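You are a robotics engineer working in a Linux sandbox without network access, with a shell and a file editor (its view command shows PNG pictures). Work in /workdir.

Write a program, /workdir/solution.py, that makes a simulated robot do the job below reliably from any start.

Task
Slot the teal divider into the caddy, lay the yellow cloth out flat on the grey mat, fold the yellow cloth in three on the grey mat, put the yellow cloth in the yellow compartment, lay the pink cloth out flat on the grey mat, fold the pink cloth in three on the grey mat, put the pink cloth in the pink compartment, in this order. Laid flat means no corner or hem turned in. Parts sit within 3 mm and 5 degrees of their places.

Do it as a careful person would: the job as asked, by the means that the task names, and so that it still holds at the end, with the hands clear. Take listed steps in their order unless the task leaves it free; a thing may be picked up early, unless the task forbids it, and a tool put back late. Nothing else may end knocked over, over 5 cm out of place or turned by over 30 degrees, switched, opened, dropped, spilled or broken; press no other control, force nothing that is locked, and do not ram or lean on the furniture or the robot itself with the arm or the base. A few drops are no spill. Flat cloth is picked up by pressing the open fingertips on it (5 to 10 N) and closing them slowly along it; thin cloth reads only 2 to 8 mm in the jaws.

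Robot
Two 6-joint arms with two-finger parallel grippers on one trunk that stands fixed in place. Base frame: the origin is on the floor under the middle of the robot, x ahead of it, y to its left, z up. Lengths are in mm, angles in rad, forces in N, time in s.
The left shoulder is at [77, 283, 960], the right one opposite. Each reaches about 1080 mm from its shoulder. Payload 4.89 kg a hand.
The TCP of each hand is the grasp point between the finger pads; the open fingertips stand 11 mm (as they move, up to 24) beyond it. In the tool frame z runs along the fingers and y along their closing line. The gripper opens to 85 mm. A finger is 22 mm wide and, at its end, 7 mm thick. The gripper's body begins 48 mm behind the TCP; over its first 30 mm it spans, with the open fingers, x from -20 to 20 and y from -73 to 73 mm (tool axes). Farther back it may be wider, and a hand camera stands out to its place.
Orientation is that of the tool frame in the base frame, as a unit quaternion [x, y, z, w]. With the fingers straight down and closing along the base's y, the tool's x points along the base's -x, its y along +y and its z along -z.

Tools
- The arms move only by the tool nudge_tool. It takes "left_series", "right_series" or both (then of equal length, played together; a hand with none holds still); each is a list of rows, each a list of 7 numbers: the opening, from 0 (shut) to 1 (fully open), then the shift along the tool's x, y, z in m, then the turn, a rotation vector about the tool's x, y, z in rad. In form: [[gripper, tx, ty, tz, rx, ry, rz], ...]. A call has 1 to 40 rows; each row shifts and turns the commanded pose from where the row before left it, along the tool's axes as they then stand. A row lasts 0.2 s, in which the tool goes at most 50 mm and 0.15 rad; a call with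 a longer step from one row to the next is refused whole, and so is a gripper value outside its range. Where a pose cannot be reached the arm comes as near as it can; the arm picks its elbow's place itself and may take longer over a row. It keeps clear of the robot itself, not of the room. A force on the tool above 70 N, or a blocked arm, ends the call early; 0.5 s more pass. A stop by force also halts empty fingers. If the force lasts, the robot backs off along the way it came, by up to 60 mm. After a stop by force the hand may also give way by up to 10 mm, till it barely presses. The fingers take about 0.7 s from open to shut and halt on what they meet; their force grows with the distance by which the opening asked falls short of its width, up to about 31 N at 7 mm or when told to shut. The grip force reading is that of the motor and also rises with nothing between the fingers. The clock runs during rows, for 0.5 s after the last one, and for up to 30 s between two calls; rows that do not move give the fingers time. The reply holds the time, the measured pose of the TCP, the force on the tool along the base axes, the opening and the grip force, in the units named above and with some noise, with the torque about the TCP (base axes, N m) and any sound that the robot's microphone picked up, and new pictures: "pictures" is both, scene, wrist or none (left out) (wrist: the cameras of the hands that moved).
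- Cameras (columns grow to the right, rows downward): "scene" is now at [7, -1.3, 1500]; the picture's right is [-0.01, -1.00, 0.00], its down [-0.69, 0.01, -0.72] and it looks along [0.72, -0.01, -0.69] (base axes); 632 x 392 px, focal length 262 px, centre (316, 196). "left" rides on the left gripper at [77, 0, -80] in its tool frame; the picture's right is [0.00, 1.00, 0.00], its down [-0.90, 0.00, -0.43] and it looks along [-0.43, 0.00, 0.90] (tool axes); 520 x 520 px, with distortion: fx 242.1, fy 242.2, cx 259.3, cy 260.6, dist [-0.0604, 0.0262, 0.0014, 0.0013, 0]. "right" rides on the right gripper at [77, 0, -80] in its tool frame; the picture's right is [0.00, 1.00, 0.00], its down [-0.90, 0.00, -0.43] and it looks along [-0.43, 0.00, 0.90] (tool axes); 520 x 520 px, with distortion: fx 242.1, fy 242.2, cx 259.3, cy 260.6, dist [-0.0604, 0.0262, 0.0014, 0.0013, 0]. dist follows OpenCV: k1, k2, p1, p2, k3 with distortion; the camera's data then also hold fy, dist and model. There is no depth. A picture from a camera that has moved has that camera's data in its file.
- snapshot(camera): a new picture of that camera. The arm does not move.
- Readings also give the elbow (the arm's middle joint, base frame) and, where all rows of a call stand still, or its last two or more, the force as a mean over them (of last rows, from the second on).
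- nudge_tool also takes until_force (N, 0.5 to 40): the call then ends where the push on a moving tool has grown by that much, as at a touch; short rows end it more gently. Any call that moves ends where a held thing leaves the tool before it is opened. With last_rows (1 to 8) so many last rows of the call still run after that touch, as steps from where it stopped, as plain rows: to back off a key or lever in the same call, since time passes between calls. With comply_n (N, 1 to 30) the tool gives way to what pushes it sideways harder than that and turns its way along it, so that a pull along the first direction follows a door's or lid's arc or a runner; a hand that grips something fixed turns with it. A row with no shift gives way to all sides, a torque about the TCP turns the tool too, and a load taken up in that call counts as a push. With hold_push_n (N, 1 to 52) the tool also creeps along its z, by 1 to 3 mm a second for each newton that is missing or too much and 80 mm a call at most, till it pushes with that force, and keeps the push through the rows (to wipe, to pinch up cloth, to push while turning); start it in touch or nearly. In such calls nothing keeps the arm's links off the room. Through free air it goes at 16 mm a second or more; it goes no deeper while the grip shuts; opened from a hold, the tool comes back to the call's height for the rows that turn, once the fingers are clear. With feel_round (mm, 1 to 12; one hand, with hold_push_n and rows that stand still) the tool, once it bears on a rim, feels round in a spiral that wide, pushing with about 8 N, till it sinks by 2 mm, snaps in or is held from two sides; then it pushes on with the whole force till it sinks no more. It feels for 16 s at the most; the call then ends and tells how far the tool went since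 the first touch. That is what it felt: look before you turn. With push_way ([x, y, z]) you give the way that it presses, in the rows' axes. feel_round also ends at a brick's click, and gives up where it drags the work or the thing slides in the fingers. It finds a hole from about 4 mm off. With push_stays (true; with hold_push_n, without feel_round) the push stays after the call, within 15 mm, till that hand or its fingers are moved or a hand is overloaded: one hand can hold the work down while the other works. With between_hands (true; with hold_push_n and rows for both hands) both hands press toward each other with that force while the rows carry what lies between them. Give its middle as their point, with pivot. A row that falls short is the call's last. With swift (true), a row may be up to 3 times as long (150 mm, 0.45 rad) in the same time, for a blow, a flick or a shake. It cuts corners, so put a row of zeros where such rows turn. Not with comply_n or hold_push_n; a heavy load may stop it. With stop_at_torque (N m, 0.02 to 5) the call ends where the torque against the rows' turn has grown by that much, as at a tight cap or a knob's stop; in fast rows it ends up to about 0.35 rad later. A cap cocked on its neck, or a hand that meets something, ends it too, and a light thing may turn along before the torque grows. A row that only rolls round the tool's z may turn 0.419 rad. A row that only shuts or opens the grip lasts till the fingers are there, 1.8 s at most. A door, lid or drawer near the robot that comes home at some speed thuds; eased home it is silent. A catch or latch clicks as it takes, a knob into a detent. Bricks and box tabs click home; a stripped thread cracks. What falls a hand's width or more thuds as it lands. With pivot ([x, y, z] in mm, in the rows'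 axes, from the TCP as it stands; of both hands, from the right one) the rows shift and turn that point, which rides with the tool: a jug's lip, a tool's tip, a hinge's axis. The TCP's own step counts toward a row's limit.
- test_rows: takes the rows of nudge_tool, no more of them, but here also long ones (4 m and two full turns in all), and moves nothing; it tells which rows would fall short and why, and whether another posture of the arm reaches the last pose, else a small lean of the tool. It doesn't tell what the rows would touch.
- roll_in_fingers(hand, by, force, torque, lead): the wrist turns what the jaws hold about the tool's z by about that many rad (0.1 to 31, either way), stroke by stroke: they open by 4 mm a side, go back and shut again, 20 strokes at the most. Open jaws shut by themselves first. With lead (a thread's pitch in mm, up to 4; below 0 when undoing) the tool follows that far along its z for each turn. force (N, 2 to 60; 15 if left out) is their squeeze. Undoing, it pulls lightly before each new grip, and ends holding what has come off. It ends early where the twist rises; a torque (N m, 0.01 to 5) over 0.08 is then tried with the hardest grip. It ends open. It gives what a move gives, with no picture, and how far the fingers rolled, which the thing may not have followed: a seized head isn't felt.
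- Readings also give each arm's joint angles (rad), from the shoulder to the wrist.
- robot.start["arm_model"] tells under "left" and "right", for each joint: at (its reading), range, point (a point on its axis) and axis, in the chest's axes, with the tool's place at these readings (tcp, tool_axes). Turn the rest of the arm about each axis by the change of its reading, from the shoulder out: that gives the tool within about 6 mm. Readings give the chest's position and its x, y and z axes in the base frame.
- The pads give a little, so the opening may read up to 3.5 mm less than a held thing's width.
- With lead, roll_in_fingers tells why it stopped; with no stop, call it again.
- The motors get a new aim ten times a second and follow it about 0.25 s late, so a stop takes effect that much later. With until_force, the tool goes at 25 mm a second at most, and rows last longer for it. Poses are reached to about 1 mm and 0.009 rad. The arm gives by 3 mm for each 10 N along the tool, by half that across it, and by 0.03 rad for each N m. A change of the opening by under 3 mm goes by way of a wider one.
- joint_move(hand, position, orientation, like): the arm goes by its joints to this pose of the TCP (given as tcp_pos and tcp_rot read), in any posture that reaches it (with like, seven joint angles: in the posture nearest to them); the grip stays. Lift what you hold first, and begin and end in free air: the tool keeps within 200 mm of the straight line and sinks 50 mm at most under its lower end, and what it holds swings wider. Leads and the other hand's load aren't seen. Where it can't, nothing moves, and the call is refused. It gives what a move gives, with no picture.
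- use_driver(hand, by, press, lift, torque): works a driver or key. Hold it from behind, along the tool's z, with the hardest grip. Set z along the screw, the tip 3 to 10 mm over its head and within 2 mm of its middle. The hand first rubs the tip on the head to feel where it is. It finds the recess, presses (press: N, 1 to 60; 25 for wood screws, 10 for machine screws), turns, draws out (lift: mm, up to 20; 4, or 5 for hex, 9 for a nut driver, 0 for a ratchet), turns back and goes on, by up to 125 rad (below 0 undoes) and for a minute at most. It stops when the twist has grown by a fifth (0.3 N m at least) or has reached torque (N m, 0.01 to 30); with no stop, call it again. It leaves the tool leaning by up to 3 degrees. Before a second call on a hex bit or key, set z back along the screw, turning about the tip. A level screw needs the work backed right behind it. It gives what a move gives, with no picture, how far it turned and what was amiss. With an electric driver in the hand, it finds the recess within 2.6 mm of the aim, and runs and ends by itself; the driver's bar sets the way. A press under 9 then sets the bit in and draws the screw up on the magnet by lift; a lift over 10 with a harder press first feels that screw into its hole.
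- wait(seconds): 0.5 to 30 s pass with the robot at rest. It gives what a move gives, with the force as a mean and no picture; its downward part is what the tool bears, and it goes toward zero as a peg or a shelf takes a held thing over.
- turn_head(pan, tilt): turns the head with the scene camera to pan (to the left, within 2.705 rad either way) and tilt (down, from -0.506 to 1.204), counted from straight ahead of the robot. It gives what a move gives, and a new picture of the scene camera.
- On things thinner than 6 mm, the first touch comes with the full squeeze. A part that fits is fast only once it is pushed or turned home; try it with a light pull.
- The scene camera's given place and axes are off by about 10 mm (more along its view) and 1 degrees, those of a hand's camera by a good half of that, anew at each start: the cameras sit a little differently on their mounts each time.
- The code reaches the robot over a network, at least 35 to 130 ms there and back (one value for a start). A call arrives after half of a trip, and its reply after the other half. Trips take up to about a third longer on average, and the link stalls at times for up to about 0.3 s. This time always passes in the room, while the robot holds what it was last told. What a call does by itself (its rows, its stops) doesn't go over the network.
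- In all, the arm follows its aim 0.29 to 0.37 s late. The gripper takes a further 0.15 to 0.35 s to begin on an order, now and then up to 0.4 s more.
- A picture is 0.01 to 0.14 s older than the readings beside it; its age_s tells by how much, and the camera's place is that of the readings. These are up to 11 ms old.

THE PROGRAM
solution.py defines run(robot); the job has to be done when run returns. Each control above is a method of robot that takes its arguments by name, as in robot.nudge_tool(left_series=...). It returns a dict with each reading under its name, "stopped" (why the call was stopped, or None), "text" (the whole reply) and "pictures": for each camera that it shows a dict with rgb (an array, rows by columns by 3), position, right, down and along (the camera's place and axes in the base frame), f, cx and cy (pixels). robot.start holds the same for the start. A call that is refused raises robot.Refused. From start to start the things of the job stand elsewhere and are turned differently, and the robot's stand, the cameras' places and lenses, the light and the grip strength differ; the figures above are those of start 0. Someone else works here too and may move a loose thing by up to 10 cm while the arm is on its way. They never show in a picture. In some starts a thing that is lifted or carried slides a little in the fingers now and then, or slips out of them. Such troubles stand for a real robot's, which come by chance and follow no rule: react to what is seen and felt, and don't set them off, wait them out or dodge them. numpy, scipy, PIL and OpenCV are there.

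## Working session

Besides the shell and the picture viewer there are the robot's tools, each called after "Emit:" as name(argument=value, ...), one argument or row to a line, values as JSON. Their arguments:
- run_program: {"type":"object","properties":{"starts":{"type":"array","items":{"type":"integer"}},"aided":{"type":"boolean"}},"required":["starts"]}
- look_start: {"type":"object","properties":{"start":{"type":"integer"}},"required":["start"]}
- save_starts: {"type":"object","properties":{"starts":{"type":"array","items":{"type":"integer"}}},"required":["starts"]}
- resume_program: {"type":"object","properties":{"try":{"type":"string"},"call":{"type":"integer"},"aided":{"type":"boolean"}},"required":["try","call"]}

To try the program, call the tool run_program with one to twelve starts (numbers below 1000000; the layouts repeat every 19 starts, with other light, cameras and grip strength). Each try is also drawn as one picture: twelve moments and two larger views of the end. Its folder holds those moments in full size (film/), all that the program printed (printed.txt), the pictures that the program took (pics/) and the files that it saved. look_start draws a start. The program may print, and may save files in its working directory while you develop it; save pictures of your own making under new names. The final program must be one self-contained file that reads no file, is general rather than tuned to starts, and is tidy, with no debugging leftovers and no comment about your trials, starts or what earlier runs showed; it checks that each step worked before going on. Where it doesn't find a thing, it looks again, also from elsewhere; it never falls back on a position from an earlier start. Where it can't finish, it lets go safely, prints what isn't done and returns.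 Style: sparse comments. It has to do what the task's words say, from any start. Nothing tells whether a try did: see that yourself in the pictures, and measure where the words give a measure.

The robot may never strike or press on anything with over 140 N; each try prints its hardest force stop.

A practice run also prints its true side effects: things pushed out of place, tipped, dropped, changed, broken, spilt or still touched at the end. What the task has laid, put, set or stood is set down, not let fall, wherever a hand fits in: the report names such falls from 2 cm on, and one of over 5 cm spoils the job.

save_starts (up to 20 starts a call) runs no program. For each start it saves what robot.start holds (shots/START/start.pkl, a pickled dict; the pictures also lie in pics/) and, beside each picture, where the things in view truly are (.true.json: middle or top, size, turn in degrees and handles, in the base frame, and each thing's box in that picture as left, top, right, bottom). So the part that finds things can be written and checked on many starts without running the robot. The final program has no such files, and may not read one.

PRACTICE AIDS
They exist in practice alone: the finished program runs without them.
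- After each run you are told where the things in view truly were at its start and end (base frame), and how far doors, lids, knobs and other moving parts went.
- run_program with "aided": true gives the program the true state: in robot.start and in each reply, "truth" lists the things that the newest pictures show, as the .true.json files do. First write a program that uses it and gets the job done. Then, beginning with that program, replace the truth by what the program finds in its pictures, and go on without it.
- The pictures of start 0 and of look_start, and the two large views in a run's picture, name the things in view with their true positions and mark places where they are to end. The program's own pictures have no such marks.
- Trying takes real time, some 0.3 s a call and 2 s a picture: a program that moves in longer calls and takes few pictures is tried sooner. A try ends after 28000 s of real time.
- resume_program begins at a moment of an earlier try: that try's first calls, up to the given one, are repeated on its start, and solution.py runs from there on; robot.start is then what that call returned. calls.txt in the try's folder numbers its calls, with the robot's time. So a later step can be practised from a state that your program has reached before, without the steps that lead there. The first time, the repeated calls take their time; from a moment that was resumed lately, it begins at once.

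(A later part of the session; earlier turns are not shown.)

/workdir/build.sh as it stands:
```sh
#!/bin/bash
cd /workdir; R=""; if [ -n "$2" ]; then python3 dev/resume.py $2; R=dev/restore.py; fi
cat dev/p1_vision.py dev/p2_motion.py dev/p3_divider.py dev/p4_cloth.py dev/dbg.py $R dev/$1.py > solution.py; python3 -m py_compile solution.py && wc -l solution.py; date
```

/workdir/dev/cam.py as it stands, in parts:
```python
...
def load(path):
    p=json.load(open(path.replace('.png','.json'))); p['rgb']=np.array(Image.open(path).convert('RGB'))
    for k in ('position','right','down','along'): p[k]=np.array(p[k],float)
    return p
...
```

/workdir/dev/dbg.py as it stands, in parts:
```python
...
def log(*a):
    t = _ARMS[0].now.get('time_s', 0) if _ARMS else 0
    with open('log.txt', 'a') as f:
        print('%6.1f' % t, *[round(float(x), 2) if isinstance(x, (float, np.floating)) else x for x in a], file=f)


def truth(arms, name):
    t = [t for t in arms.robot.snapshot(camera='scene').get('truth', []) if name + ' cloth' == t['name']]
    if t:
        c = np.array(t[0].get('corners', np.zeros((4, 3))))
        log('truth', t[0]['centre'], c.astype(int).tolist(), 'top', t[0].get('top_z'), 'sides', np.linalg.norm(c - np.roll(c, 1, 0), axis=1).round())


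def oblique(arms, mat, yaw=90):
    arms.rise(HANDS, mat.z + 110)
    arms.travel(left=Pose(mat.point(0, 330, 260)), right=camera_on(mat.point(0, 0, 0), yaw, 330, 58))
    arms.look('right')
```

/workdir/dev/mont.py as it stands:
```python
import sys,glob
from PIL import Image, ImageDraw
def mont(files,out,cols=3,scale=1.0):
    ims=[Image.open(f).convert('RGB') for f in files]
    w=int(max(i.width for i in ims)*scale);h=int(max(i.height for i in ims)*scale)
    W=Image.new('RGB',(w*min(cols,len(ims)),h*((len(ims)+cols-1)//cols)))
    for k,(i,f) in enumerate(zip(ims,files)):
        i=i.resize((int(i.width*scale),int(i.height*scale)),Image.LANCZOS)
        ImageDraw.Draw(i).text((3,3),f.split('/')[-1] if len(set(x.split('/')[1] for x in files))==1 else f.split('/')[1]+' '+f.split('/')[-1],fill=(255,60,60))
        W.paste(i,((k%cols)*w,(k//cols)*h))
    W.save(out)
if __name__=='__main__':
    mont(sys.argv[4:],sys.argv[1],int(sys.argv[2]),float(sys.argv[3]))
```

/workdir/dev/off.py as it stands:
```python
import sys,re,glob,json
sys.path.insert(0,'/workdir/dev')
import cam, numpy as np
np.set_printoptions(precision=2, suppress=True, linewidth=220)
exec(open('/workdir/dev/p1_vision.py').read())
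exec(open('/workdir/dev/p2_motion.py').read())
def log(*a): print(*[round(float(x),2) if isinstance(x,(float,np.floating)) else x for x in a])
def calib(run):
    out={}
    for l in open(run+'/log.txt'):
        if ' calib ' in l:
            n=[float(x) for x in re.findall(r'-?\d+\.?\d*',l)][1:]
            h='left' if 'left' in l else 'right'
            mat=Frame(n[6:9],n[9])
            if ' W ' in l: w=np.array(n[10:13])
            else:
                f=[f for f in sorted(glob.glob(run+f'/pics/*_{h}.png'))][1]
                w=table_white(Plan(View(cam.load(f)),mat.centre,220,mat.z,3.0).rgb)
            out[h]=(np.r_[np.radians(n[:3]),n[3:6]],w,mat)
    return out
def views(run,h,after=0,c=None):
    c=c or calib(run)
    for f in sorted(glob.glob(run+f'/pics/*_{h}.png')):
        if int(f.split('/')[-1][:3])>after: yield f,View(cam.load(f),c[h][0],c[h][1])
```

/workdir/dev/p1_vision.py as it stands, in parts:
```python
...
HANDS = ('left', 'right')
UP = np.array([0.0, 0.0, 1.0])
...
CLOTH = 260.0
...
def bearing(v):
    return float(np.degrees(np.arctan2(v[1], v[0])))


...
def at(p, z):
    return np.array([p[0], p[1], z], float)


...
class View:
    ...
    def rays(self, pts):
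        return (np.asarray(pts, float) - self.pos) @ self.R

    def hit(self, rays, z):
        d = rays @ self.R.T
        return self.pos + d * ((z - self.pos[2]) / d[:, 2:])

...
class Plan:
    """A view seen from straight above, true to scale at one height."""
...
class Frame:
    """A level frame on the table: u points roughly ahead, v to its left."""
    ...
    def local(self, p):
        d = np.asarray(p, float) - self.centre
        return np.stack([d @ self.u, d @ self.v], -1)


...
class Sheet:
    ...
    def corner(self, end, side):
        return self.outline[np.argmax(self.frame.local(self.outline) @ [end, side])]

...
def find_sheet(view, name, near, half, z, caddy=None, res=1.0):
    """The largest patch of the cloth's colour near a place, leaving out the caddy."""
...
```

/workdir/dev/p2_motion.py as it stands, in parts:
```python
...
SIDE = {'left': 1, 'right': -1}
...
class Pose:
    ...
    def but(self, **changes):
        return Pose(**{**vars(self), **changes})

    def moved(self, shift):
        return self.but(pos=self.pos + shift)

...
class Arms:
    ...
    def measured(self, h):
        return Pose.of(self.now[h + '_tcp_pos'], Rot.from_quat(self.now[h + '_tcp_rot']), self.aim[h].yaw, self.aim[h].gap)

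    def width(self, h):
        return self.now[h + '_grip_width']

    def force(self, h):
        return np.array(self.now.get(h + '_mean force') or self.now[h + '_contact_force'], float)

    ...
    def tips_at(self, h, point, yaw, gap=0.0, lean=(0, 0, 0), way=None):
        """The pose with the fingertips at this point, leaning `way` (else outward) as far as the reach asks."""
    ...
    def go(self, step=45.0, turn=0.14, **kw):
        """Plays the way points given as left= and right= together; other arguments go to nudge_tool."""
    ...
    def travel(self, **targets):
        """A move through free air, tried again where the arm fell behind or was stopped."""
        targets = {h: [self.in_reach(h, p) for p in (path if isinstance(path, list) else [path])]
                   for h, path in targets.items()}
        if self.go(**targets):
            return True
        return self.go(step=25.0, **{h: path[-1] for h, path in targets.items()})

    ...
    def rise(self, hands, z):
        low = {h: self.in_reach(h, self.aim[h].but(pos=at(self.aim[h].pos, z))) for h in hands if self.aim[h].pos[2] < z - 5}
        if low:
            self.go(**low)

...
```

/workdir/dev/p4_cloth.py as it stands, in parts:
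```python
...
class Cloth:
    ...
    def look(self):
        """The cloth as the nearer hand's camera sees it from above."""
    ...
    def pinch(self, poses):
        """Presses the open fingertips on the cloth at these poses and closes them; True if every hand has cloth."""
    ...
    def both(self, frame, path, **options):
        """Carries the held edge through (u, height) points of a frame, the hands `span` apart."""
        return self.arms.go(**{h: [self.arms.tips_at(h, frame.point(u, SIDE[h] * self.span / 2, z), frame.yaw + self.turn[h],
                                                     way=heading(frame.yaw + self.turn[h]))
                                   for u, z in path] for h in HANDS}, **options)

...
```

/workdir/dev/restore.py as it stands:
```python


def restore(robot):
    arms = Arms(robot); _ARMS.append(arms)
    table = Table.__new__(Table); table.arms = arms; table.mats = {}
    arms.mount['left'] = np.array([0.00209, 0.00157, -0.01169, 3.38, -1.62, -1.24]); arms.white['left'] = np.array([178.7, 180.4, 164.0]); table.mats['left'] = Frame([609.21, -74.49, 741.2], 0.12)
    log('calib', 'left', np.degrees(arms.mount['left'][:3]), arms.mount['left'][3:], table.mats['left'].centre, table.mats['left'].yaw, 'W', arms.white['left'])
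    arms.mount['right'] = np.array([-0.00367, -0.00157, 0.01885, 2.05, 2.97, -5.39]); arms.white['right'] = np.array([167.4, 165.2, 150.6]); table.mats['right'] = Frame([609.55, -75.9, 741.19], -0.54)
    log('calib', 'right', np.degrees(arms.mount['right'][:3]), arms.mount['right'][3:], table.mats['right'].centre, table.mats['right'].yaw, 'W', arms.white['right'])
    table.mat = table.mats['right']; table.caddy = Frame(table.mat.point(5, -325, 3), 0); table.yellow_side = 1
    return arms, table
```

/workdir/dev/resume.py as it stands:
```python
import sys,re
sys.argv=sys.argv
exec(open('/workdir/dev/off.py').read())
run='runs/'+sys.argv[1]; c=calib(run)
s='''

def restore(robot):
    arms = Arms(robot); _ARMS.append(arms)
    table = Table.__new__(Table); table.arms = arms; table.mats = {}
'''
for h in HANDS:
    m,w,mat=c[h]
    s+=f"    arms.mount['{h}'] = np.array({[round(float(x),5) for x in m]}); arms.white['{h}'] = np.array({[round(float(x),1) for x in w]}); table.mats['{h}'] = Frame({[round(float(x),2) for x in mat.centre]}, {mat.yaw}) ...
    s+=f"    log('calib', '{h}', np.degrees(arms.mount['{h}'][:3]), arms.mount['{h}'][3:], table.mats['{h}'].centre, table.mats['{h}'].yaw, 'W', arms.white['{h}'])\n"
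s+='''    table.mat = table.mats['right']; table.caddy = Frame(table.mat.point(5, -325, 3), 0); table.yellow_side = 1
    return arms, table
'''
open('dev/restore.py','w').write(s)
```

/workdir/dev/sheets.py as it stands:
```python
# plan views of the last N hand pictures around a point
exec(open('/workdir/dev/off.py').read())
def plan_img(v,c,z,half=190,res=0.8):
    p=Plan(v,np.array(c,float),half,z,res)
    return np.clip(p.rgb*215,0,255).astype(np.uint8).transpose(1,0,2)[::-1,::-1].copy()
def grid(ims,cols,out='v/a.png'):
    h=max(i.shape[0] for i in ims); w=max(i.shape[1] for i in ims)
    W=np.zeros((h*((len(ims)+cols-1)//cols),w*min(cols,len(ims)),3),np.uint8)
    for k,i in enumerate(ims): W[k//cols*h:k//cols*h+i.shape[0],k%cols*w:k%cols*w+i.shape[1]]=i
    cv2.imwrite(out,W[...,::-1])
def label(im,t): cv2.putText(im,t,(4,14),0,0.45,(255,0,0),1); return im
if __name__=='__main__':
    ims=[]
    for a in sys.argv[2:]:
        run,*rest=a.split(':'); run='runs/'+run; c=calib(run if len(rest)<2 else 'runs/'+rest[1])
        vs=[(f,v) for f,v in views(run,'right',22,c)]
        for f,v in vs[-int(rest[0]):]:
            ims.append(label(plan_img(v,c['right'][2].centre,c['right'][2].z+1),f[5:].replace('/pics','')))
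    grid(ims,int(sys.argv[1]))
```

Emit:
resume_program(
  try="012_start4",
  call=61,
  aided=true,
)

```text
start 4: the program ran to its end; ended at 190 s after 39 calls; force stops 0; side effects: none; picture: runs/014_start4/film.png
truly, at the start (base frame, mm): caddy divider middle [845.0, -176.0, 768.0], turned -98.0 degrees; yellow cloth middle [555.0, 252.0, 756.0]; grey mat top [610.0, -75.0, 742.0], turned -90.0 degrees; yellow compartment top [615.0, -335.0, 745.0], turned -90.0 degrees; pink cloth middle [729.0, 261.0, 757.0]; pink compartment top [615.0, -465.0, 745.0], turned -90.0 degrees; wash tub middle [644.0, 258.0, 757.0], turned -88.0 degrees; ring cutter middle [665.0, 420.0, 750.0], turned -90.0 degrees; tin middle [565.0, 420.0, 749.0], turned -78.0 degrees; pink box right side middle [641.0, 518.0, 741.0], turned to 0.0 degrees (shut 90.0, open 0.0); pink box right back ear middle [743.0, 518.0, 741.0], turned to 0.0 degrees (shut 90.0, open 0.0); cloth caddy middle [615.0, -400.0, 760.0], turned -90.0 degrees; pink box right front ear middle [539.0, 518.0, 741.0], turned to -0.0 degrees (shut 90.0, open 0.0); pink box right lid wing middle [843.0, 529.0, 741.0], turned to 0.0 degrees (shut 90.0, open 0.0); divider rest middle [845.0, -176.0, 749.0], turned -98.0 degrees; pink box middle [641.0, 630.0, 741.0], turned -90.0 degrees
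truly, at the end (base frame, mm): caddy divider middle [845.0, -176.0, 768.0], turned -98.0 degrees; yellow cloth middle [496.0, -81.0, 744.0]; grey mat top [610.0, -75.0, 742.0], turned -90.0 degrees; yellow compartment top [615.0, -335.0, 745.0], turned -90.0 degrees; pink cloth middle [727.0, 260.0, 757.0]; pink compartment top [615.0, -465.0, 745.0], turned -90.0 degrees; cloth caddy middle [615.0, -400.0, 760.0], turned -90.0 degrees; wash tub middle [644.0, 258.0, 757.0], turned -88.0 degrees; divider rest middle [845.0, -176.0, 749.0], turned -98.0 degrees; ring cutter middle [665.0, 420.0, 750.0], turned -90.0 degrees; tin middle [565.0, 420.0, 749.0], turned -78.0 degrees; pink box right side middle [641.0, 518.0, 741.0], turned to 0.0 degrees (shut 90.0, open 0.0); pink box right front ear middle [539.0, 518.0, 741.0], turned to -0.0 degrees (shut 90.0, open 0.0); pink box right back ear middle [743.0, 518.0, 741.0], turned to 0.0 degrees (shut 90.0, open 0.0); pink box right lid wing middle [843.0, 529.0, 741.0], turned to 0.0 degrees (shut 90.0, open 0.0)
truly, parts that move: pink box right side turns from 90 (shut) to 0 (open) degrees: 0 at the start, 0 to 0 on the way, 0 at the end; pink box right back ear turns from 90 (shut) to 0 (open) degrees: 0 at the start, 0 to 0 on the way, 0 at the end; pink box right front ear turns from 90 (shut) to 0 (open) degrees: -0 at the start, -0 to -0 on the way, -0 at the end; pink box right lid wing turns from 90 (shut) to 0 (open) degrees: 0 at the start, 0 to 0 on the way, 0 at the end
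```

```bash
cd /workdir; cat runs/014_start4/log.txt; cat runs/014_start4/printed.txt; python3 dev/mont.py v/a.png 4 0.8 $(ls runs/014_start4/pics/*_right.png)
```

```text
 122.9 calib left [ 0.12  0.09 -0.67] [ 3.38 -1.62 -1.24] [609.21 -74.49 741.2 ] 0.12 W [178.7 180.4 164. ]
 122.9 calib right [-0.21 -0.09  1.08] [ 2.05  2.97 -5.39] [609.55 -75.9  741.19] -0.54 W [167.4 165.2 150.6]
 122.9 truth [606.0, -85.0, 745.0] [[728, -204, 750], [728, 52, 748], [506, 44, 759], [499, -211, 743]] top 765.0 sides [229. 256. 222. 256.]
 126.5 travel True
 128.8 hold [690.23 -37.   743.  ] [-1.93 -0.73  6.7 ]
 131.2 down [537.17   0.13 743.8 ] [ 0.17 -0.04  1.58]
 133.5 wiped [458.16   1.1  744.3 ] [3.5 1.3 4.9] [-1.4  0.2  6.6]
 134.6 truth [542.0, -76.0, 746.0] [[679, -175, 743], [655, 53, 745], [442, 34, 752], [455, -199, 763]] top 768.0 sides [226. 229. 214. 234.]
 140.1 sheet yellow [549.11 -78.61 742.19] 5.01 [238.77 246.18] 231.1 [  0.97   0.85 238.25   0.93   0.88 225.98]
 144.1 travel True
 146.4 hold [ 685.33 -117.2   741.7 ] [-1.96  1.6   6.74]
 148.7 down [ 538.6  -160.33  743.9 ] [ 0.01 -0.16  2.32]
 151.0 wiped [ 459.23 -159.13  743.6 ] [1.4 0.3 2.6] [-2.5  2.3  7.9]
 152.1 truth [496.0, -81.0, 744.0] [[641, 21, 743], [437, 42, 748], [399, -185, 703], [597, -190, 749]] top 767.0 sides [216. 205. 235. 203.]
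 156.3 sheet yellow [513.1  -85.48 742.19] -6.75 [229.78 238.66] 215.44 [  0.86   0.88 236.43   0.93   0.9  216.72]
 162.3 travel True
 164.6 hold [519.6  -35.07 742.9 ] [-1.57 -1.3   6.91]
 166.9 down [675.94  -2.5  742.6 ] [-0.14  0.45  1.7 ]
 169.0 wiped [745.91  -3.3  742.7 ] [-2.8  0.2  1.6] [-2.1 -1.8  7.8]
 172.5 travel False
 174.9 hold [670.78 -39.81 786.6 ] [0.68 0.15 4.45]
 177.2 down [585.77 -88.06 777.5 ] [-0.27 -0.22 -2.35]
 178.1 wiped [589.09 -88.2  775.3 ] [-2.9  0.2 -5. ] [ 2.6 -0.9  5.5]
 179.4 truth [496.0, -81.0, 744.0] [[641, 21, 743], [437, 44, 748], [399, -185, 702], [597, -190, 749]] top 767.0 sides [216. 205. 237. 204.]
 185.8 sheet yellow [510.07 -85.1  742.19] -7.79 [231.65 241.05] 217.36 [  0.81   0.89 237.66   0.91   0.9  214.77]
```

View /workdir/v/a.png

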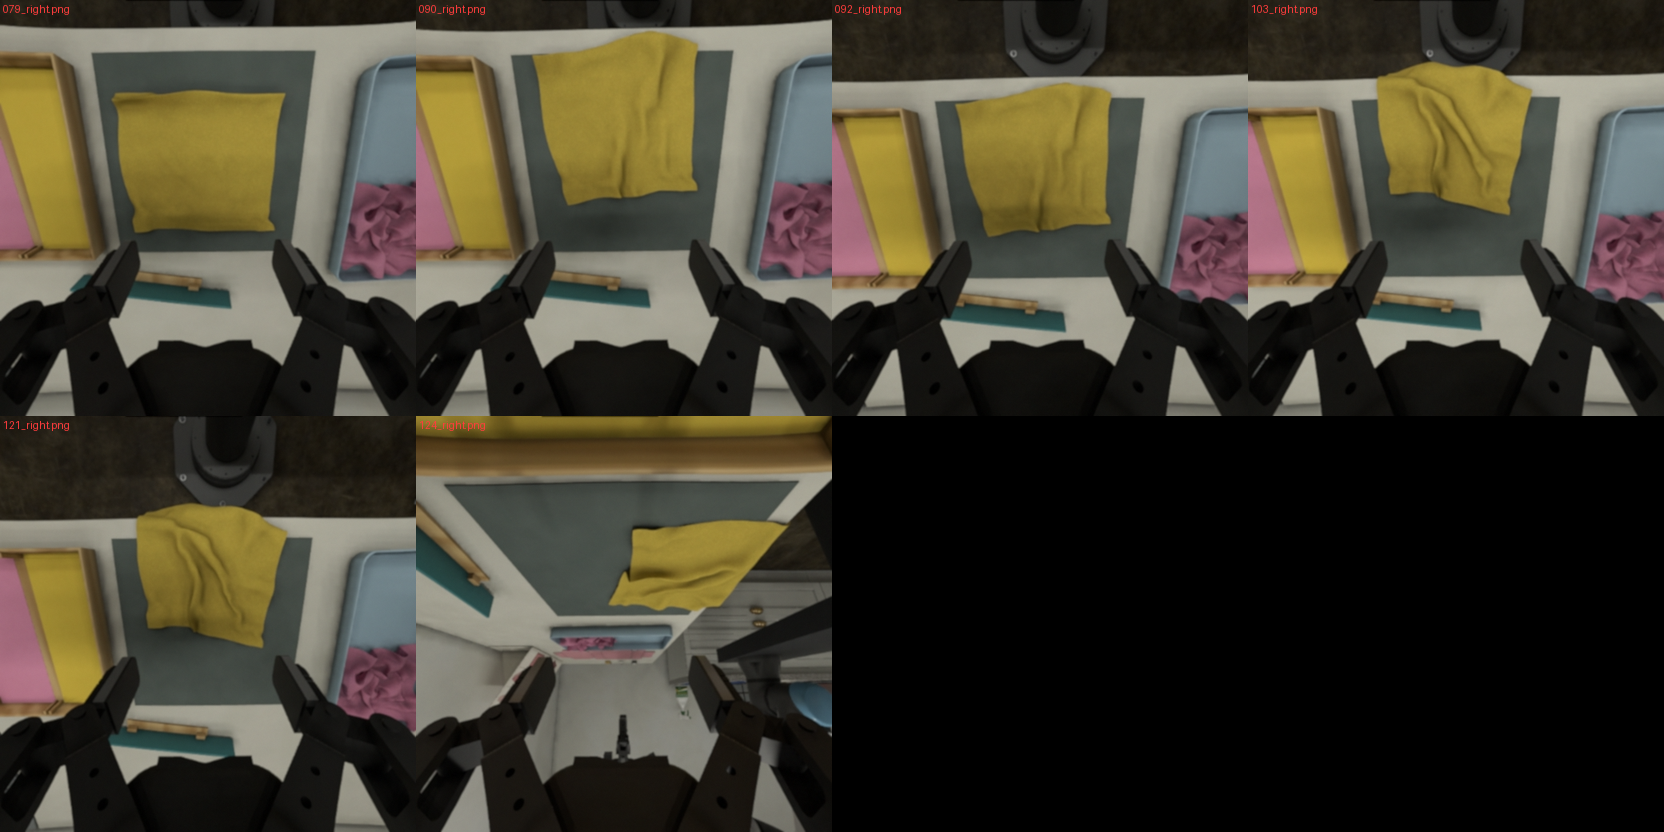

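```bash
cd /workdir && cat > dev/e10.py <<'EOF'

def run(robot):
    arms, table = restore(robot)
    mat = table.mat
    c = Cloth(table, 'yellow'); c.place = mat.centre
    c.span, c.turn, end, c.inset = 230.4, {'left': -90, 'right': 90}, -1, 22
    for h in HANDS:
        arms.holding[h] = 0.5
    log([vars(arms.aim[h]) for h in HANDS])
    def shots():
        for h in HANDS: arms.look(h)
    shots()
    hang = CLOTH - c.inset - 10
    last = (CLOTH / 2 - c.inset - 14) * end
    c.both(mat, [(-165 * end, hang + 10), (-110 * end, hang - 30), (5 * end, hang / 2), (last - 5 * end, 35)], step=25)
    shots()
    c.both(mat, [(last + 6 * end, 18)], step=10)
    shots()
    c.both(mat, [(last - 4 * end, 5)], step=4)
    log([(arms.measured(h).tip, arms.force(h)) for h in HANDS])
    shots()
    arms.go(**{h: [arms.aim[h]] * 8 for h in HANDS}, hold_push_n=7)
    log([(arms.measured(h).tip, arms.force(h)) for h in HANDS])
    arms.holding = {h: None for h in HANDS}
    for gaps in ((4, 8, 12, 16, 20, 20), (24, 28, 32, 36, 40, 44, 44, 44)):
        g0 = arms.aim['left'].gap
        arms.go(**{h: [arms.aim[h].but(gap=g).moved(end * mat.u * (g - g0) / 2 + 0.01 * k * UP) for k, g in enumerate(gaps)] for h in HANDS}, hold_push_n=7)
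        log([(arms.measured(h).tip, arms.force(h), arms.width(h)) for h in HANDS])
        shots()
    arms.rise(HANDS, mat.z + 50)
    shots()
    truth(arms, 'yellow')
    c.look()
    oblique(arms, mat)
EOF
./build.sh e10 012_start4
```

```text
1072 solution.py
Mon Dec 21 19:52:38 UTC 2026
```

Emit:
resume_program(
  try="012_start4",
  call=54,
  aided=true,
)

```text
start 4: the program ran to its end; ended at 134 s after 27 calls; force stops 0; side effects: none; picture: runs/015_start4/film.png
truly, at the start (base frame, mm): caddy divider middle [845.0, -176.0, 768.0], turned -98.0 degrees; yellow cloth middle [555.0, 252.0, 756.0]; grey mat top [610.0, -75.0, 742.0], turned -90.0 degrees; yellow compartment top [615.0, -335.0, 745.0], turned -90.0 degrees; pink cloth middle [729.0, 261.0, 757.0]; pink compartment top [615.0, -465.0, 745.0], turned -90.0 degrees; wash tub middle [644.0, 258.0, 757.0], turned -88.0 degrees; ring cutter middle [665.0, 420.0, 750.0], turned -90.0 degrees; tin middle [565.0, 420.0, 749.0], turned -78.0 degrees; pink box right side middle [641.0, 518.0, 741.0], turned to 0.0 degrees (shut 90.0, open 0.0); pink box right back ear middle [743.0, 518.0, 741.0], turned to 0.0 degrees (shut 90.0, open 0.0); cloth caddy middle [615.0, -400.0, 760.0], turned -90.0 degrees; pink box right front ear middle [539.0, 518.0, 741.0], turned to -0.0 degrees (shut 90.0, open 0.0); pink box right lid wing middle [843.0, 529.0, 741.0], turned to 0.0 degrees (shut 90.0, open 0.0); divider rest middle [845.0, -176.0, 749.0], turned -98.0 degrees; pink box middle [641.0, 630.0, 741.0], turned -90.0 degrees
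truly, at the end (base frame, mm): caddy divider middle [845.0, -176.0, 768.0], turned -98.0 degrees; yellow cloth middle [598.0, -87.0, 746.0]; grey mat top [610.0, -75.0, 742.0], turned -90.0 degrees; yellow compartment top [615.0, -335.0, 745.0], turned -90.0 degrees; pink cloth middle [727.0, 260.0, 757.0]; pink compartment top [615.0, -465.0, 745.0], turned -90.0 degrees; cloth caddy middle [615.0, -400.0, 760.0], turned -90.0 degrees; wash tub middle [644.0, 258.0, 757.0], turned -88.0 degrees; divider rest middle [845.0, -176.0, 749.0], turned -98.0 degrees; ring cutter middle [665.0, 420.0, 750.0], turned -90.0 degrees; tin middle [565.0, 420.0, 749.0], turned -78.0 degrees; pink box right side middle [641.0, 518.0, 741.0], turned to 0.0 degrees (shut 90.0, open 0.0); pink box right front ear middle [539.0, 518.0, 741.0], turned to -0.0 degrees (shut 90.0, open 0.0); pink box right back ear middle [743.0, 518.0, 741.0], turned to 0.0 degrees (shut 90.0, open 0.0); pink box right lid wing middle [843.0, 529.0, 741.0], turned to 0.0 degrees (shut 90.0, open 0.0)
truly, parts that move: pink box right side turns from 90 (shut) to 0 (open) degrees: 0 at the start, 0 to 0 on the way, 0 at the end; pink box right back ear turns from 90 (shut) to 0 (open) degrees: 0 at the start, 0 to 0 on the way, 0 at the end; pink box right front ear turns from 90 (shut) to 0 (open) degrees: -0 at the start, -0 to -0 on the way, -0 at the end; pink box right lid wing turns from 90 (shut) to 0 (open) degrees: 0 at the start, 0 to 0 on the way, 0 at the end; pink box inner wall turns from 90 (shut) to 0 (open) degrees: -0 at the start, -0 to -0 on the way, -0 at the end; pink box wall top turns from 90 (shut) to 0 (open) degrees: -0 at the start, -0 to -0 on the way, -0 at the end; pink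 box front wall turns from 90 (shut) to 0 (open) degrees: -0 at the start, -0 to -0 on the way, -0 at the end
```

```bash
cd /workdir; cut -c1-260 runs/015_start4/log.txt; cat runs/015_start4/printed.txt; ls runs/015_start4/pics/*.png | xargs -n1 basename | tr '\n' ' '
cat > dev/crop.py <<'EOF'
import sys,cv2,numpy as np
# crop.py cols scale x0 y0 x1 y1 files (pictures are turned upright)
cols,sc=int(sys.argv[1]),float(sys.argv[2]); x0,y0,x1,y1=map(int,sys.argv[3:7]); ims=[]
for f in sys.argv[7:]:
    im=cv2.imread(f)[y0:y1,x0:x1][::-1,::-1]; im=cv2.resize(im,None,fx=sc,fy=sc,interpolation=cv2.INTER_CUBIC)
    im=np.clip(255*(im/255.)**0.75,0,255).astype(np.uint8)
    cv2.putText(im,f.split('/')[-1][:-4],(3,12),0,0.45,(0,0,255),1); ims.append(im)
h,w=ims[0].shape[:2]; W=np.zeros((h*((len(ims)+cols-1)//cols),w*cols,3),np.uint8)
for k,i in enumerate(ims): W[k//cols*h:k//cols*h+h,k%cols*w:k%cols*w+w]=i
cv2.imwrite('v/a.png',W)
EOF
python3 dev/crop.py 7 1.3 170 190 350 380 $(ls runs/015_start4/pics/*_left.png | tail -7) $(ls runs/015_start4/pics/*_right.png | tail -9 | head -7)
```

```text
 108.7 calib left [ 0.12  0.09 -0.67] [ 3.38 -1.62 -1.24] [609.21 -74.49 741.2 ] 0.12 W [178.7 180.4 164. ]
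 108.7 calib right [-0.21 -0.09  1.08] [ 2.05  2.97 -5.39] [609.55 -75.9  741.19] -0.54 W [167.4 165.2 150.6]
 108.7 [{'pos': array([ 774.9,   34.6, 1036.2]), 'yaw': -90.64831873476909, 'lean': array([ 0.08, -0.24,  0.  ]), 'gap': 0.0}, {'pos': array([ 774.7, -190.4, 1037.9]), 'yaw': 89.35168126523092, 'lean': array([-0.08,  0.08,  0.  ]), 'gap': 0.0}]
 116.6 [(array([521.4 ,  38.87, 750.3 ]), array([ 0.3, -4.1,  5. ])), (array([ 517.67, -190.3 ,  746.3 ]), array([-0.2,  2.4,  2.7]))]
 119.2 [(array([521.4 ,  39.07, 747.9 ]), array([-0.02, -4.64,  5.69])), (array([ 517.67, -190.27,  743.4 ]), array([-0.69,  2.15,  5.  ]))]
 121.1 [(array([512.24,  40.87, 743.  ]), array([2.1, 1.4, 6.5]), 20.4), (array([ 509.81, -190.97,  743.1 ]), array([4.7, 1.4, 7.2]), 20.5)]
 123.6 [(array([500.05,  40.6 , 742.6 ]), array([1.44, 1.43, 5.95]), 44.9), (array([ 497.25, -191.26,  742.8 ]), array([ 0.87, -0.89,  6.34]), 44.6)]
 125.0 truth [598.0, -87.0, 746.0] [[718, -204, 752], [719, 50, 748], [503, 37, 743], [497, -212, 743]] top 767.0 sides [221. 254. 216. 249.]
 129.7 sheet yellow [604.94 -85.32 742.19] -0.5 [234.28 269.84] 234.42 [  0.82   0.86 251.24   0.89   0.86 254.02]
069_scene.png 070_left.png 071_right.png 073_left.png 074_right.png 077_left.png 078_right.png 080_left.png 081_right.png 085_left.png 086_right.png 088_left.png 089_right.png 091_left.png 092_right.png 093_scene.png 096_right.png 099_right.png 
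```

View /workdir/v/a.png

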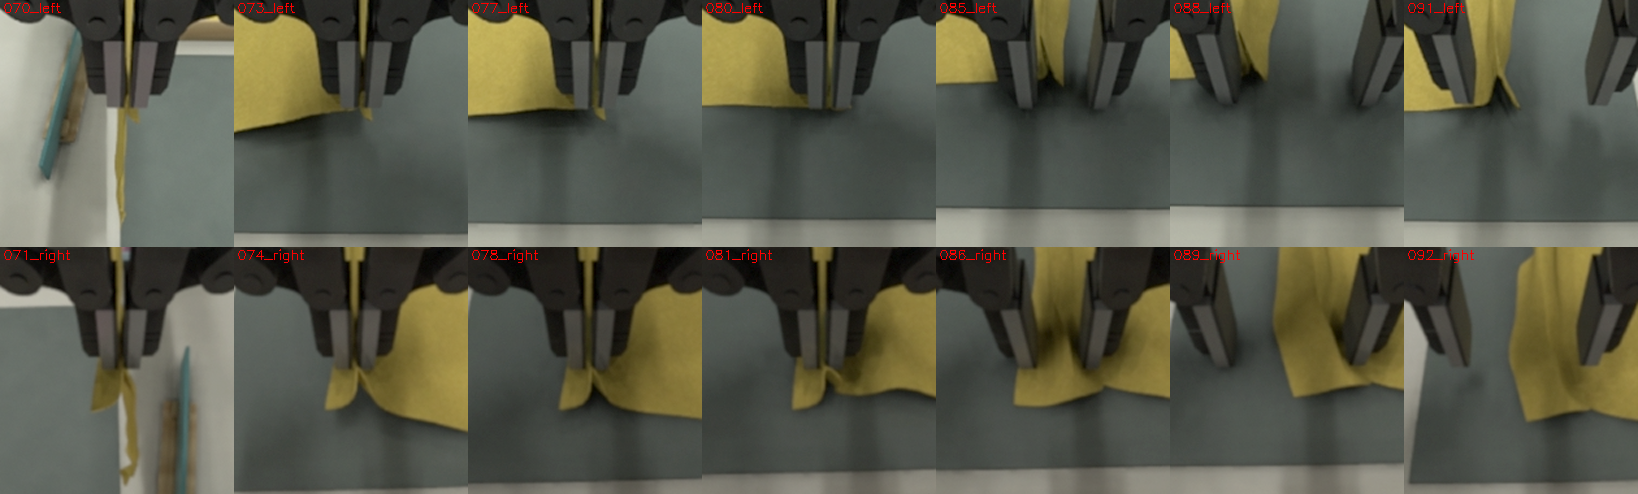

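```bash
cd /workdir && python3 dev/crop.py 2 2 60 60 460 330 runs/015_start4/pics/096_right.png runs/015_start4/pics/099_right.png runs/012_start4/pics/055_right.png runs/013_start4/pics/083_right.png
```

```text
(no output)
```

View /workdir/v/a.png

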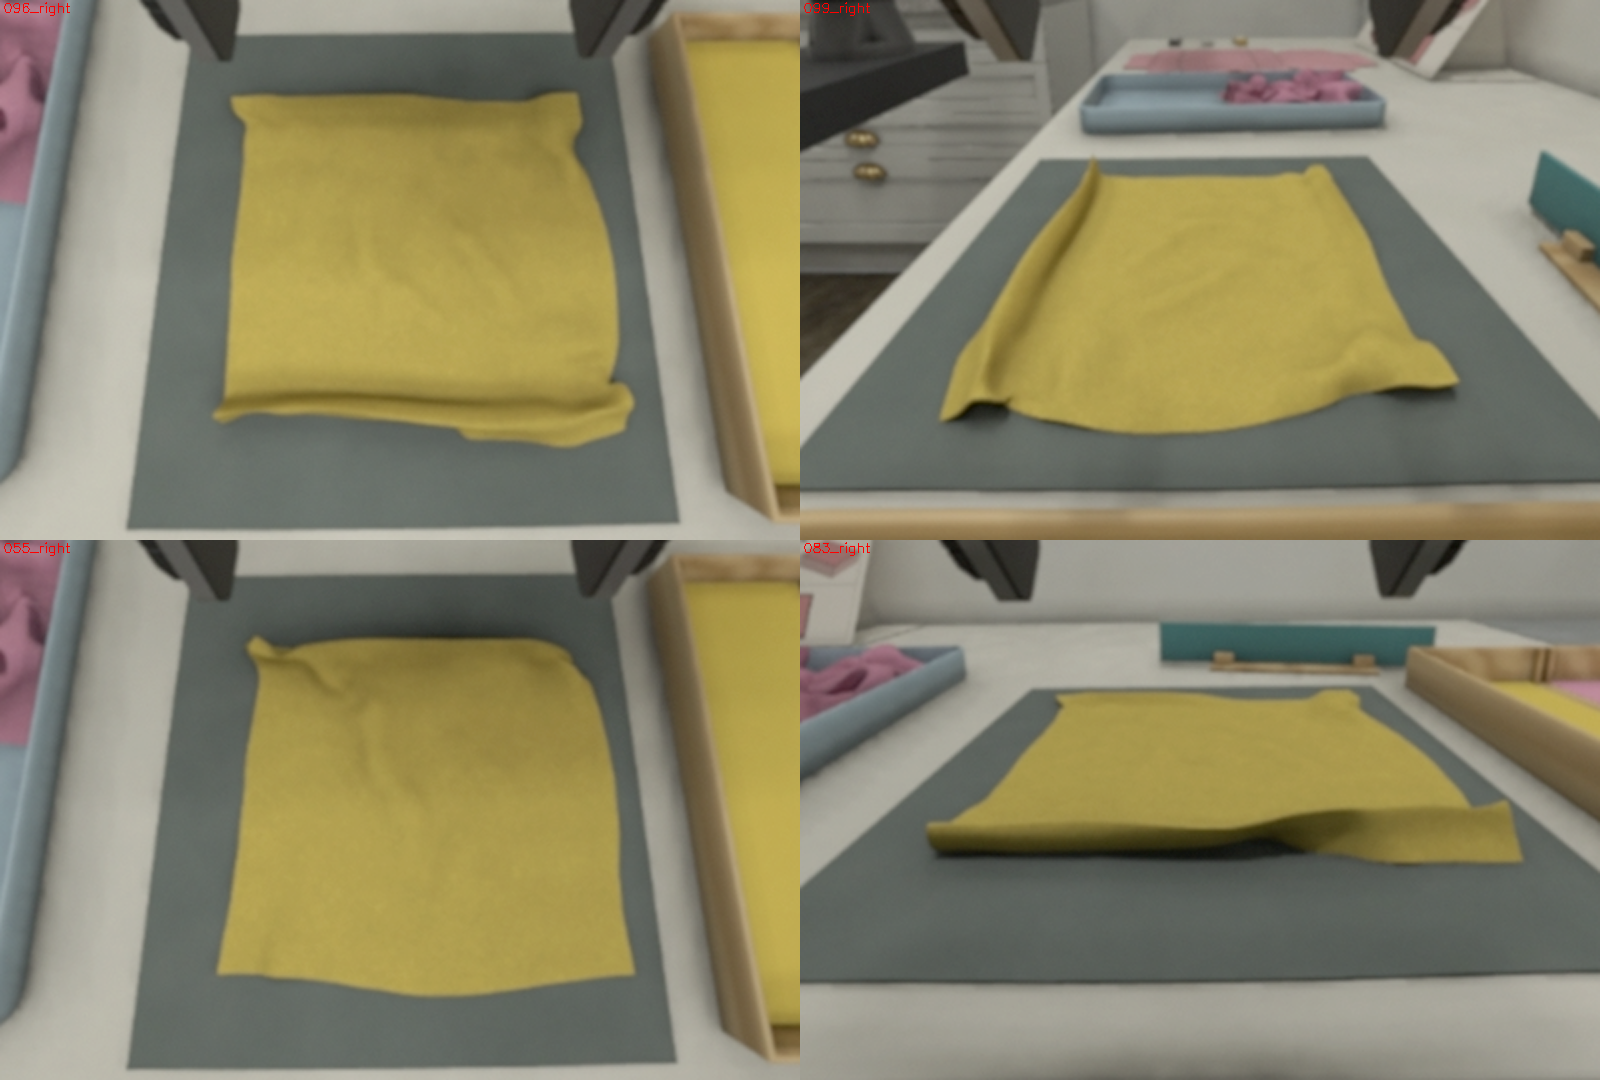

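```bash
cd /workdir && cat > /tmp/a.py <<'EOF'
exec(open('/workdir/dev/sheets.py').read().split("if __name__")[0])
import pickle
ims=[]
for run,s in (('runs/012_start4',4),('runs/012_start0',0)):
    c=calib(run)
    f,v=[x for x in views(run,'left',25,c)][0]
    tr=json.load(open(glob.glob(f'shots/{s}/pics/*scene.true.json')[0])); tr=tr if isinstance(tr,list) else tr['things']
    tub=[t for t in tr if t['name']=='wash tub'][0]; print(tub)
    half=np.array([210,130]); res=0.45
    p=Plan(v,np.array(tub['centre'],float),half,746,res); im=np.clip(p.rgb*235,0,255).astype(np.uint8)
    for t in tr:
        if 'corners' in t and 'cloth' in t['name']:
            print(t['name'],Frame(tub['centre'],tub['yaw']+90).local(t['corners']).round().tolist(),[k[2] for k in t['corners']])
            for k in t['corners']:
                q=v.hit(v.rays(np.array([k],float)),746)[0]
                cv2.circle(im,tuple(((q[:2]-p.origin)/res).astype(int).tolist()),4,(0,0,255),-1)
    ims.append(im.transpose(1,0,2)[::-1,::-1].copy())
grid(ims,2)
EOF
python3 /tmp/a.py
```

```text
{'name': 'wash tub', 'centre': [644.0, 258.0, 757.0], 'size': [190.0, 360.0, 35.0], 'yaw': -88.0, 'tilt': 0, 'foot_top_z': [740.0, 775.0], 'box': [169, 158, 245, 259]}
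yellow cloth [[-0.0, -91.0], [-8.0, 91.0], [-168.0, 92.0], [-164.0, -90.0]] [758.0, 763.0, 745.0, 745.0]
pink cloth [[176.0, -59.0], [176.0, 83.0], [-4.0, 90.0], [0.0, -78.0]] [745.0, 756.0, 745.0, 745.0]
{'name': 'wash tub', 'centre': [792.0, 311.0, 757.0], 'size': [190.0, 360.0, 35.0], 'yaw': -85.0, 'tilt': 0, 'foot_top_z': [740.0, 775.0], 'box': [204, 161, 264, 229]}
yellow cloth [[-1.0, -91.0], [-7.0, 92.0], [-168.0, 92.0], [-164.0, -90.0]] [758.0, 763.0, 745.0, 745.0]
pink cloth [[176.0, -60.0], [176.0, 83.0], [-4.0, 90.0], [1.0, -78.0]] [745.0, 756.0, 745.0, 745.0]
```

View /workdir/v/a.png

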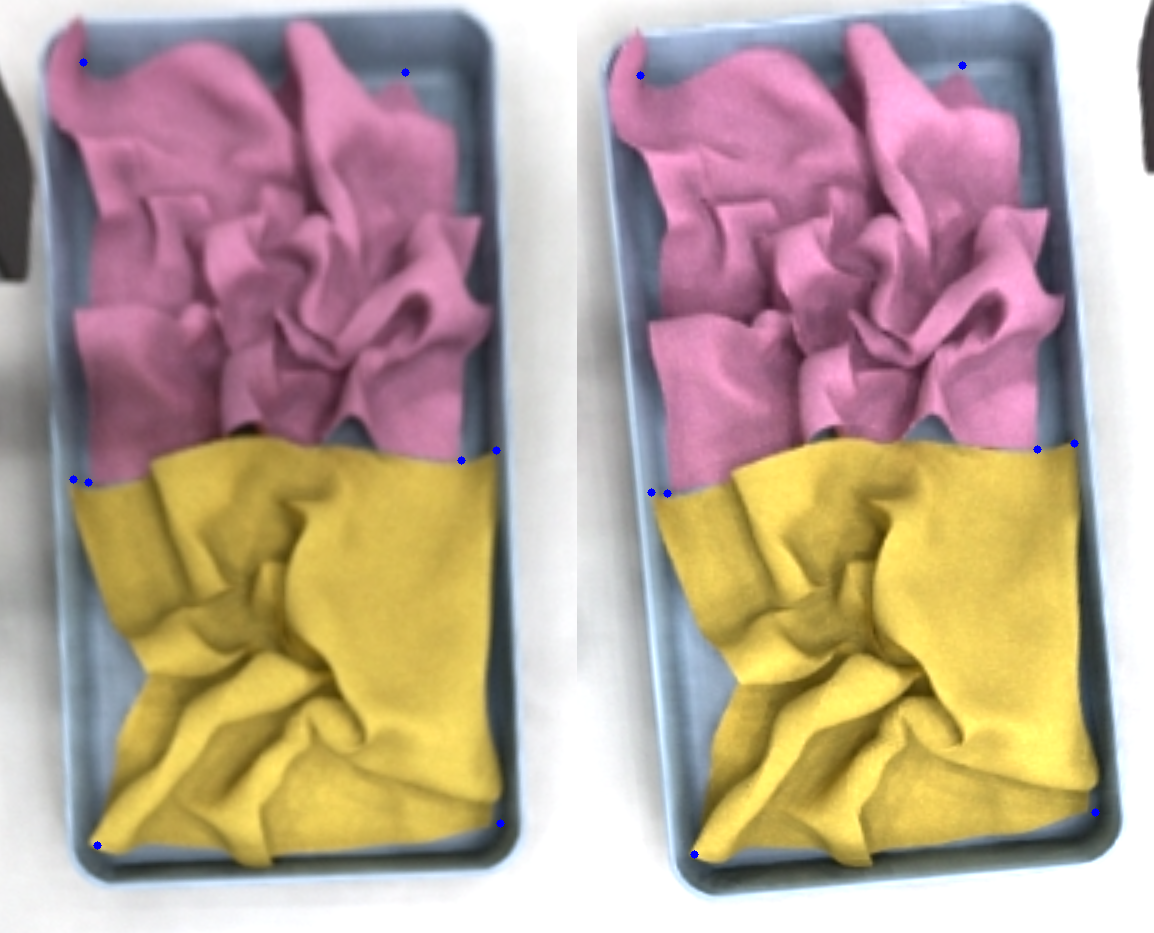

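```bash
cd /workdir && cat > dev/e11.py <<'EOF'

def run(robot):
    arms, table = restore(robot)
    mat = table.mat
    c = Cloth(table, 'yellow'); c.place = mat.centre
    def shots():
        for h in HANDS: arms.look(h)
    sheet = find_sheet(arms.look('right'), 'yellow', mat.centre, 260, mat.z + 1)
    end, gap, flap, inset = -1, 28, 22, 10
    corners = {h: sheet.corner(end, SIDE[h]) for h in HANDS}
    edge = Frame(corners['right'], bearing(corners['left'] - corners['right']) - 90)
    poses = {h: arms.tips_at(h, at(corners[h] - end * inset * edge.u - SIDE[h] * (flap + gap / 2) * edge.v, mat.z + 2), edge.yaw, gap) for h in HANDS}
    arms.travel(**{h: [p.moved(90 * UP), p.moved(20 * UP)] for h, p in poses.items()})
    shots()
    c.pinch(poses)
    shots()
    c.span, c.turn = np.linalg.norm(poses['left'].tip - poses['right'].tip), {'left': 0, 'right': 0}
    here = Frame(at((poses['left'].tip + poses['right'].tip) / 2, mat.z), edge.yaw)
    c.span -= gap
    c.both(here, [(-10 * end, 50), (-90 * end, 290)], step=25)
    c.both(mat, [(-165 * end, 290)], step=30)
    c.span += 30
    c.both(mat, [(-165 * end, 290)], step=2.5, until_force=2)
    c.span = np.linalg.norm(arms.aim['left'].tip - arms.aim['right'].tip) - 3
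    log('span', c.span)
    shots()
    last = (CLOTH / 2 - inset) * end
    c.both(mat, [(-165 * end, 250), (-120 * end, 210), (0, 105), (last - 30 * end, 28), (last - 4 * end, 16)], step=25)
    shots()
    c.span -= 10
    c.both(mat, [(last, 4)], step=4)
    log([(arms.measured(h).tip, arms.force(h)) for h in HANDS])
    arms.go(**{h: [arms.aim[h]] * 8 for h in HANDS}, hold_push_n=5)
    log([(arms.measured(h).tip, arms.force(h)) for h in HANDS])
    shots()
    arms.holding = {h: None for h in HANDS}
    for gaps in ((4, 8, 12, 16, 20, 20), (24, 28, 32, 36, 36, 36)):
        g0 = arms.aim['left'].gap
        arms.go(**{h: [arms.aim[h].but(gap=g).moved(SIDE[h] * mat.v * (g - g0) * 0.6 + 0.01 * k * UP) for k, g in enumerate(gaps)] for h in HANDS}, hold_push_n=5)
        log([(arms.measured(h).tip, arms.force(h), arms.width(h)) for h in HANDS])
        shots()
    arms.rise(HANDS, mat.z + 50)
    shots()
    truth(arms, 'yellow')
    c.look()
    oblique(arms, mat)
EOF
./build.sh e11 012_start4
```

```text
1084 solution.py
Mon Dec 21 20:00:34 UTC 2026
```

Emit:
resume_program(
  try="012_start4",
  call=44,
  aided=true,
)

```text
start 4: the program ran to its end; ended at 136 s after 39 calls; force stops 0; side effects: none; picture: runs/016_start4/film.png
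truly, at the start (base frame, mm): caddy divider middle [845.0, -176.0, 768.0], turned -98.0 degrees; yellow cloth middle [555.0, 252.0, 756.0]; grey mat top [610.0, -75.0, 742.0], turned -90.0 degrees; yellow compartment top [615.0, -335.0, 745.0], turned -90.0 degrees; pink cloth middle [729.0, 261.0, 757.0]; pink compartment top [615.0, -465.0, 745.0], turned -90.0 degrees; wash tub middle [644.0, 258.0, 757.0], turned -88.0 degrees; ring cutter middle [665.0, 420.0, 750.0], turned -90.0 degrees; tin middle [565.0, 420.0, 749.0], turned -78.0 degrees; pink box right side middle [641.0, 518.0, 741.0], turned to 0.0 degrees (shut 90.0, open 0.0); pink box right back ear middle [743.0, 518.0, 741.0], turned to 0.0 degrees (shut 90.0, open 0.0); cloth caddy middle [615.0, -400.0, 760.0], turned -90.0 degrees; pink box right front ear middle [539.0, 518.0, 741.0], turned to -0.0 degrees (shut 90.0, open 0.0); pink box right lid wing middle [843.0, 529.0, 741.0], turned to 0.0 degrees (shut 90.0, open 0.0); divider rest middle [845.0, -176.0, 749.0], turned -98.0 degrees; pink box middle [641.0, 630.0, 741.0], turned -90.0 degrees
truly, at the end (base frame, mm): caddy divider middle [845.0, -176.0, 768.0], turned -98.0 degrees; yellow cloth middle [641.0, 24.0, 750.0]; grey mat top [610.0, -75.0, 742.0], turned -90.0 degrees; yellow compartment top [615.0, -335.0, 745.0], turned -90.0 degrees; pink cloth middle [727.0, 260.0, 757.0]; pink compartment top [615.0, -465.0, 745.0], turned -90.0 degrees; cloth caddy middle [615.0, -400.0, 760.0], turned -90.0 degrees; wash tub middle [644.0, 258.0, 757.0], turned -88.0 degrees; divider rest middle [845.0, -176.0, 749.0], turned -98.0 degrees; ring cutter middle [665.0, 420.0, 750.0], turned -90.0 degrees; tin middle [565.0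, 420.0, 749.0], turned -78.0 degrees; pink box right side middle [641.0, 518.0, 741.0], turned to 0.0 degrees (shut 90.0, open 0.0); pink box right front ear middle [539.0, 518.0, 741.0], turned to -0.0 degrees (shut 90.0, open 0.0); pink box right back ear middle [743.0, 518.0, 741.0], turned to 0.0 degrees (shut 90.0, open 0.0); pink box right lid wing middle [843.0, 529.0, 741.0], turned to 0.0 degrees (shut 90.0, open 0.0)
truly, parts that move: pink box right side turns from 90 (shut) to 0 (open) degrees: 0 at the start, 0 to 0 on the way, 0 at the end; pink box right back ear turns from 90 (shut) to 0 (open) degrees: 0 at the start, 0 to 0 on the way, 0 at the end; pink box right front ear turns from 90 (shut) to 0 (open) degrees: -0 at the start, -0 to -0 on the way, -0 at the end; pink box right lid wing turns from 90 (shut) to 0 (open) degrees: 0 at the start, 0 to 0 on the way, 0 at the end; pink box inner wall turns from 90 (shut) to 0 (open) degrees: -0 at the start, -0 to -0 on the way, -0 at the end; pink box wall top turns from 90 (shut) to 0 (open) degrees: -0 at the start, -0 to -0 on the way, -0 at the end; pink box front wall turns from 90 (shut) to 0 (open) degrees: -0 at the start, -0 to -0 on the way, -0 at the end
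```

```bash
cd /workdir; cut -c1-260 runs/016_start4/log.txt | tail -n +3; cat runs/016_start4/printed.txt; 
python3 dev/crop.py 8 1.15 170 190 350 380 $(ls runs/016_start4/pics/*_left.png | tail -8) $(ls runs/016_start4/pics/*_right.png | tail -n +3 | head -8)
```

```text
  91.2 pressed [(array([ 0.14, -0.71,  0.11]), array([-0.91,  0.47,  5.05])), (array([0.91, 0.14, 0.41]), array([-0.52, -0.3 ,  4.21]))]
 102.2 pinched [2.1, 0.0]
 109.9 span 183.0
 116.5 [(array([492.94,  11.55, 746.1 ]), array([0.4, 0.8, 4.3])), (array([ 489.45, -161.06,  745.5 ]), array([-0.1,  0.6,  0.2]))]
 118.8 [(array([492.54,  11.95, 745.6 ]), array([0.22, 1.66, 4.36])), (array([ 489.25, -161.06,  741.7 ]), array([-0.87, -0.36,  3.72]))]
 120.9 [(array([491.4,  22.6, 743.1]), array([ 1.7, -1.5,  4.5]), 20.4), (array([ 489.45, -172.26,  742.  ]), array([-1.1,  3.7,  5.1]), 20.7)]
 123.1 [(array([492.34,  32.3 , 743.1 ]), array([-0.49, -2.92,  4.18]), 36.8), (array([ 489.55, -181.72,  741.8 ]), array([-1.18,  4.06,  4.71]), 37.2)]
 125.1 truth [641.0, 24.0, 750.0] [[805, 34, 743], [710, 119, 751], [488, 31, 747], [689, -79, 751]] top 770.0 sides [162. 128. 239. 229.]
 132.7 sheet yellow [641.39  28.48 742.19] -44.25 [237.26 232.94] 189.78 [  0.83   0.79 239.93   0.79   0.96 157.08]
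```

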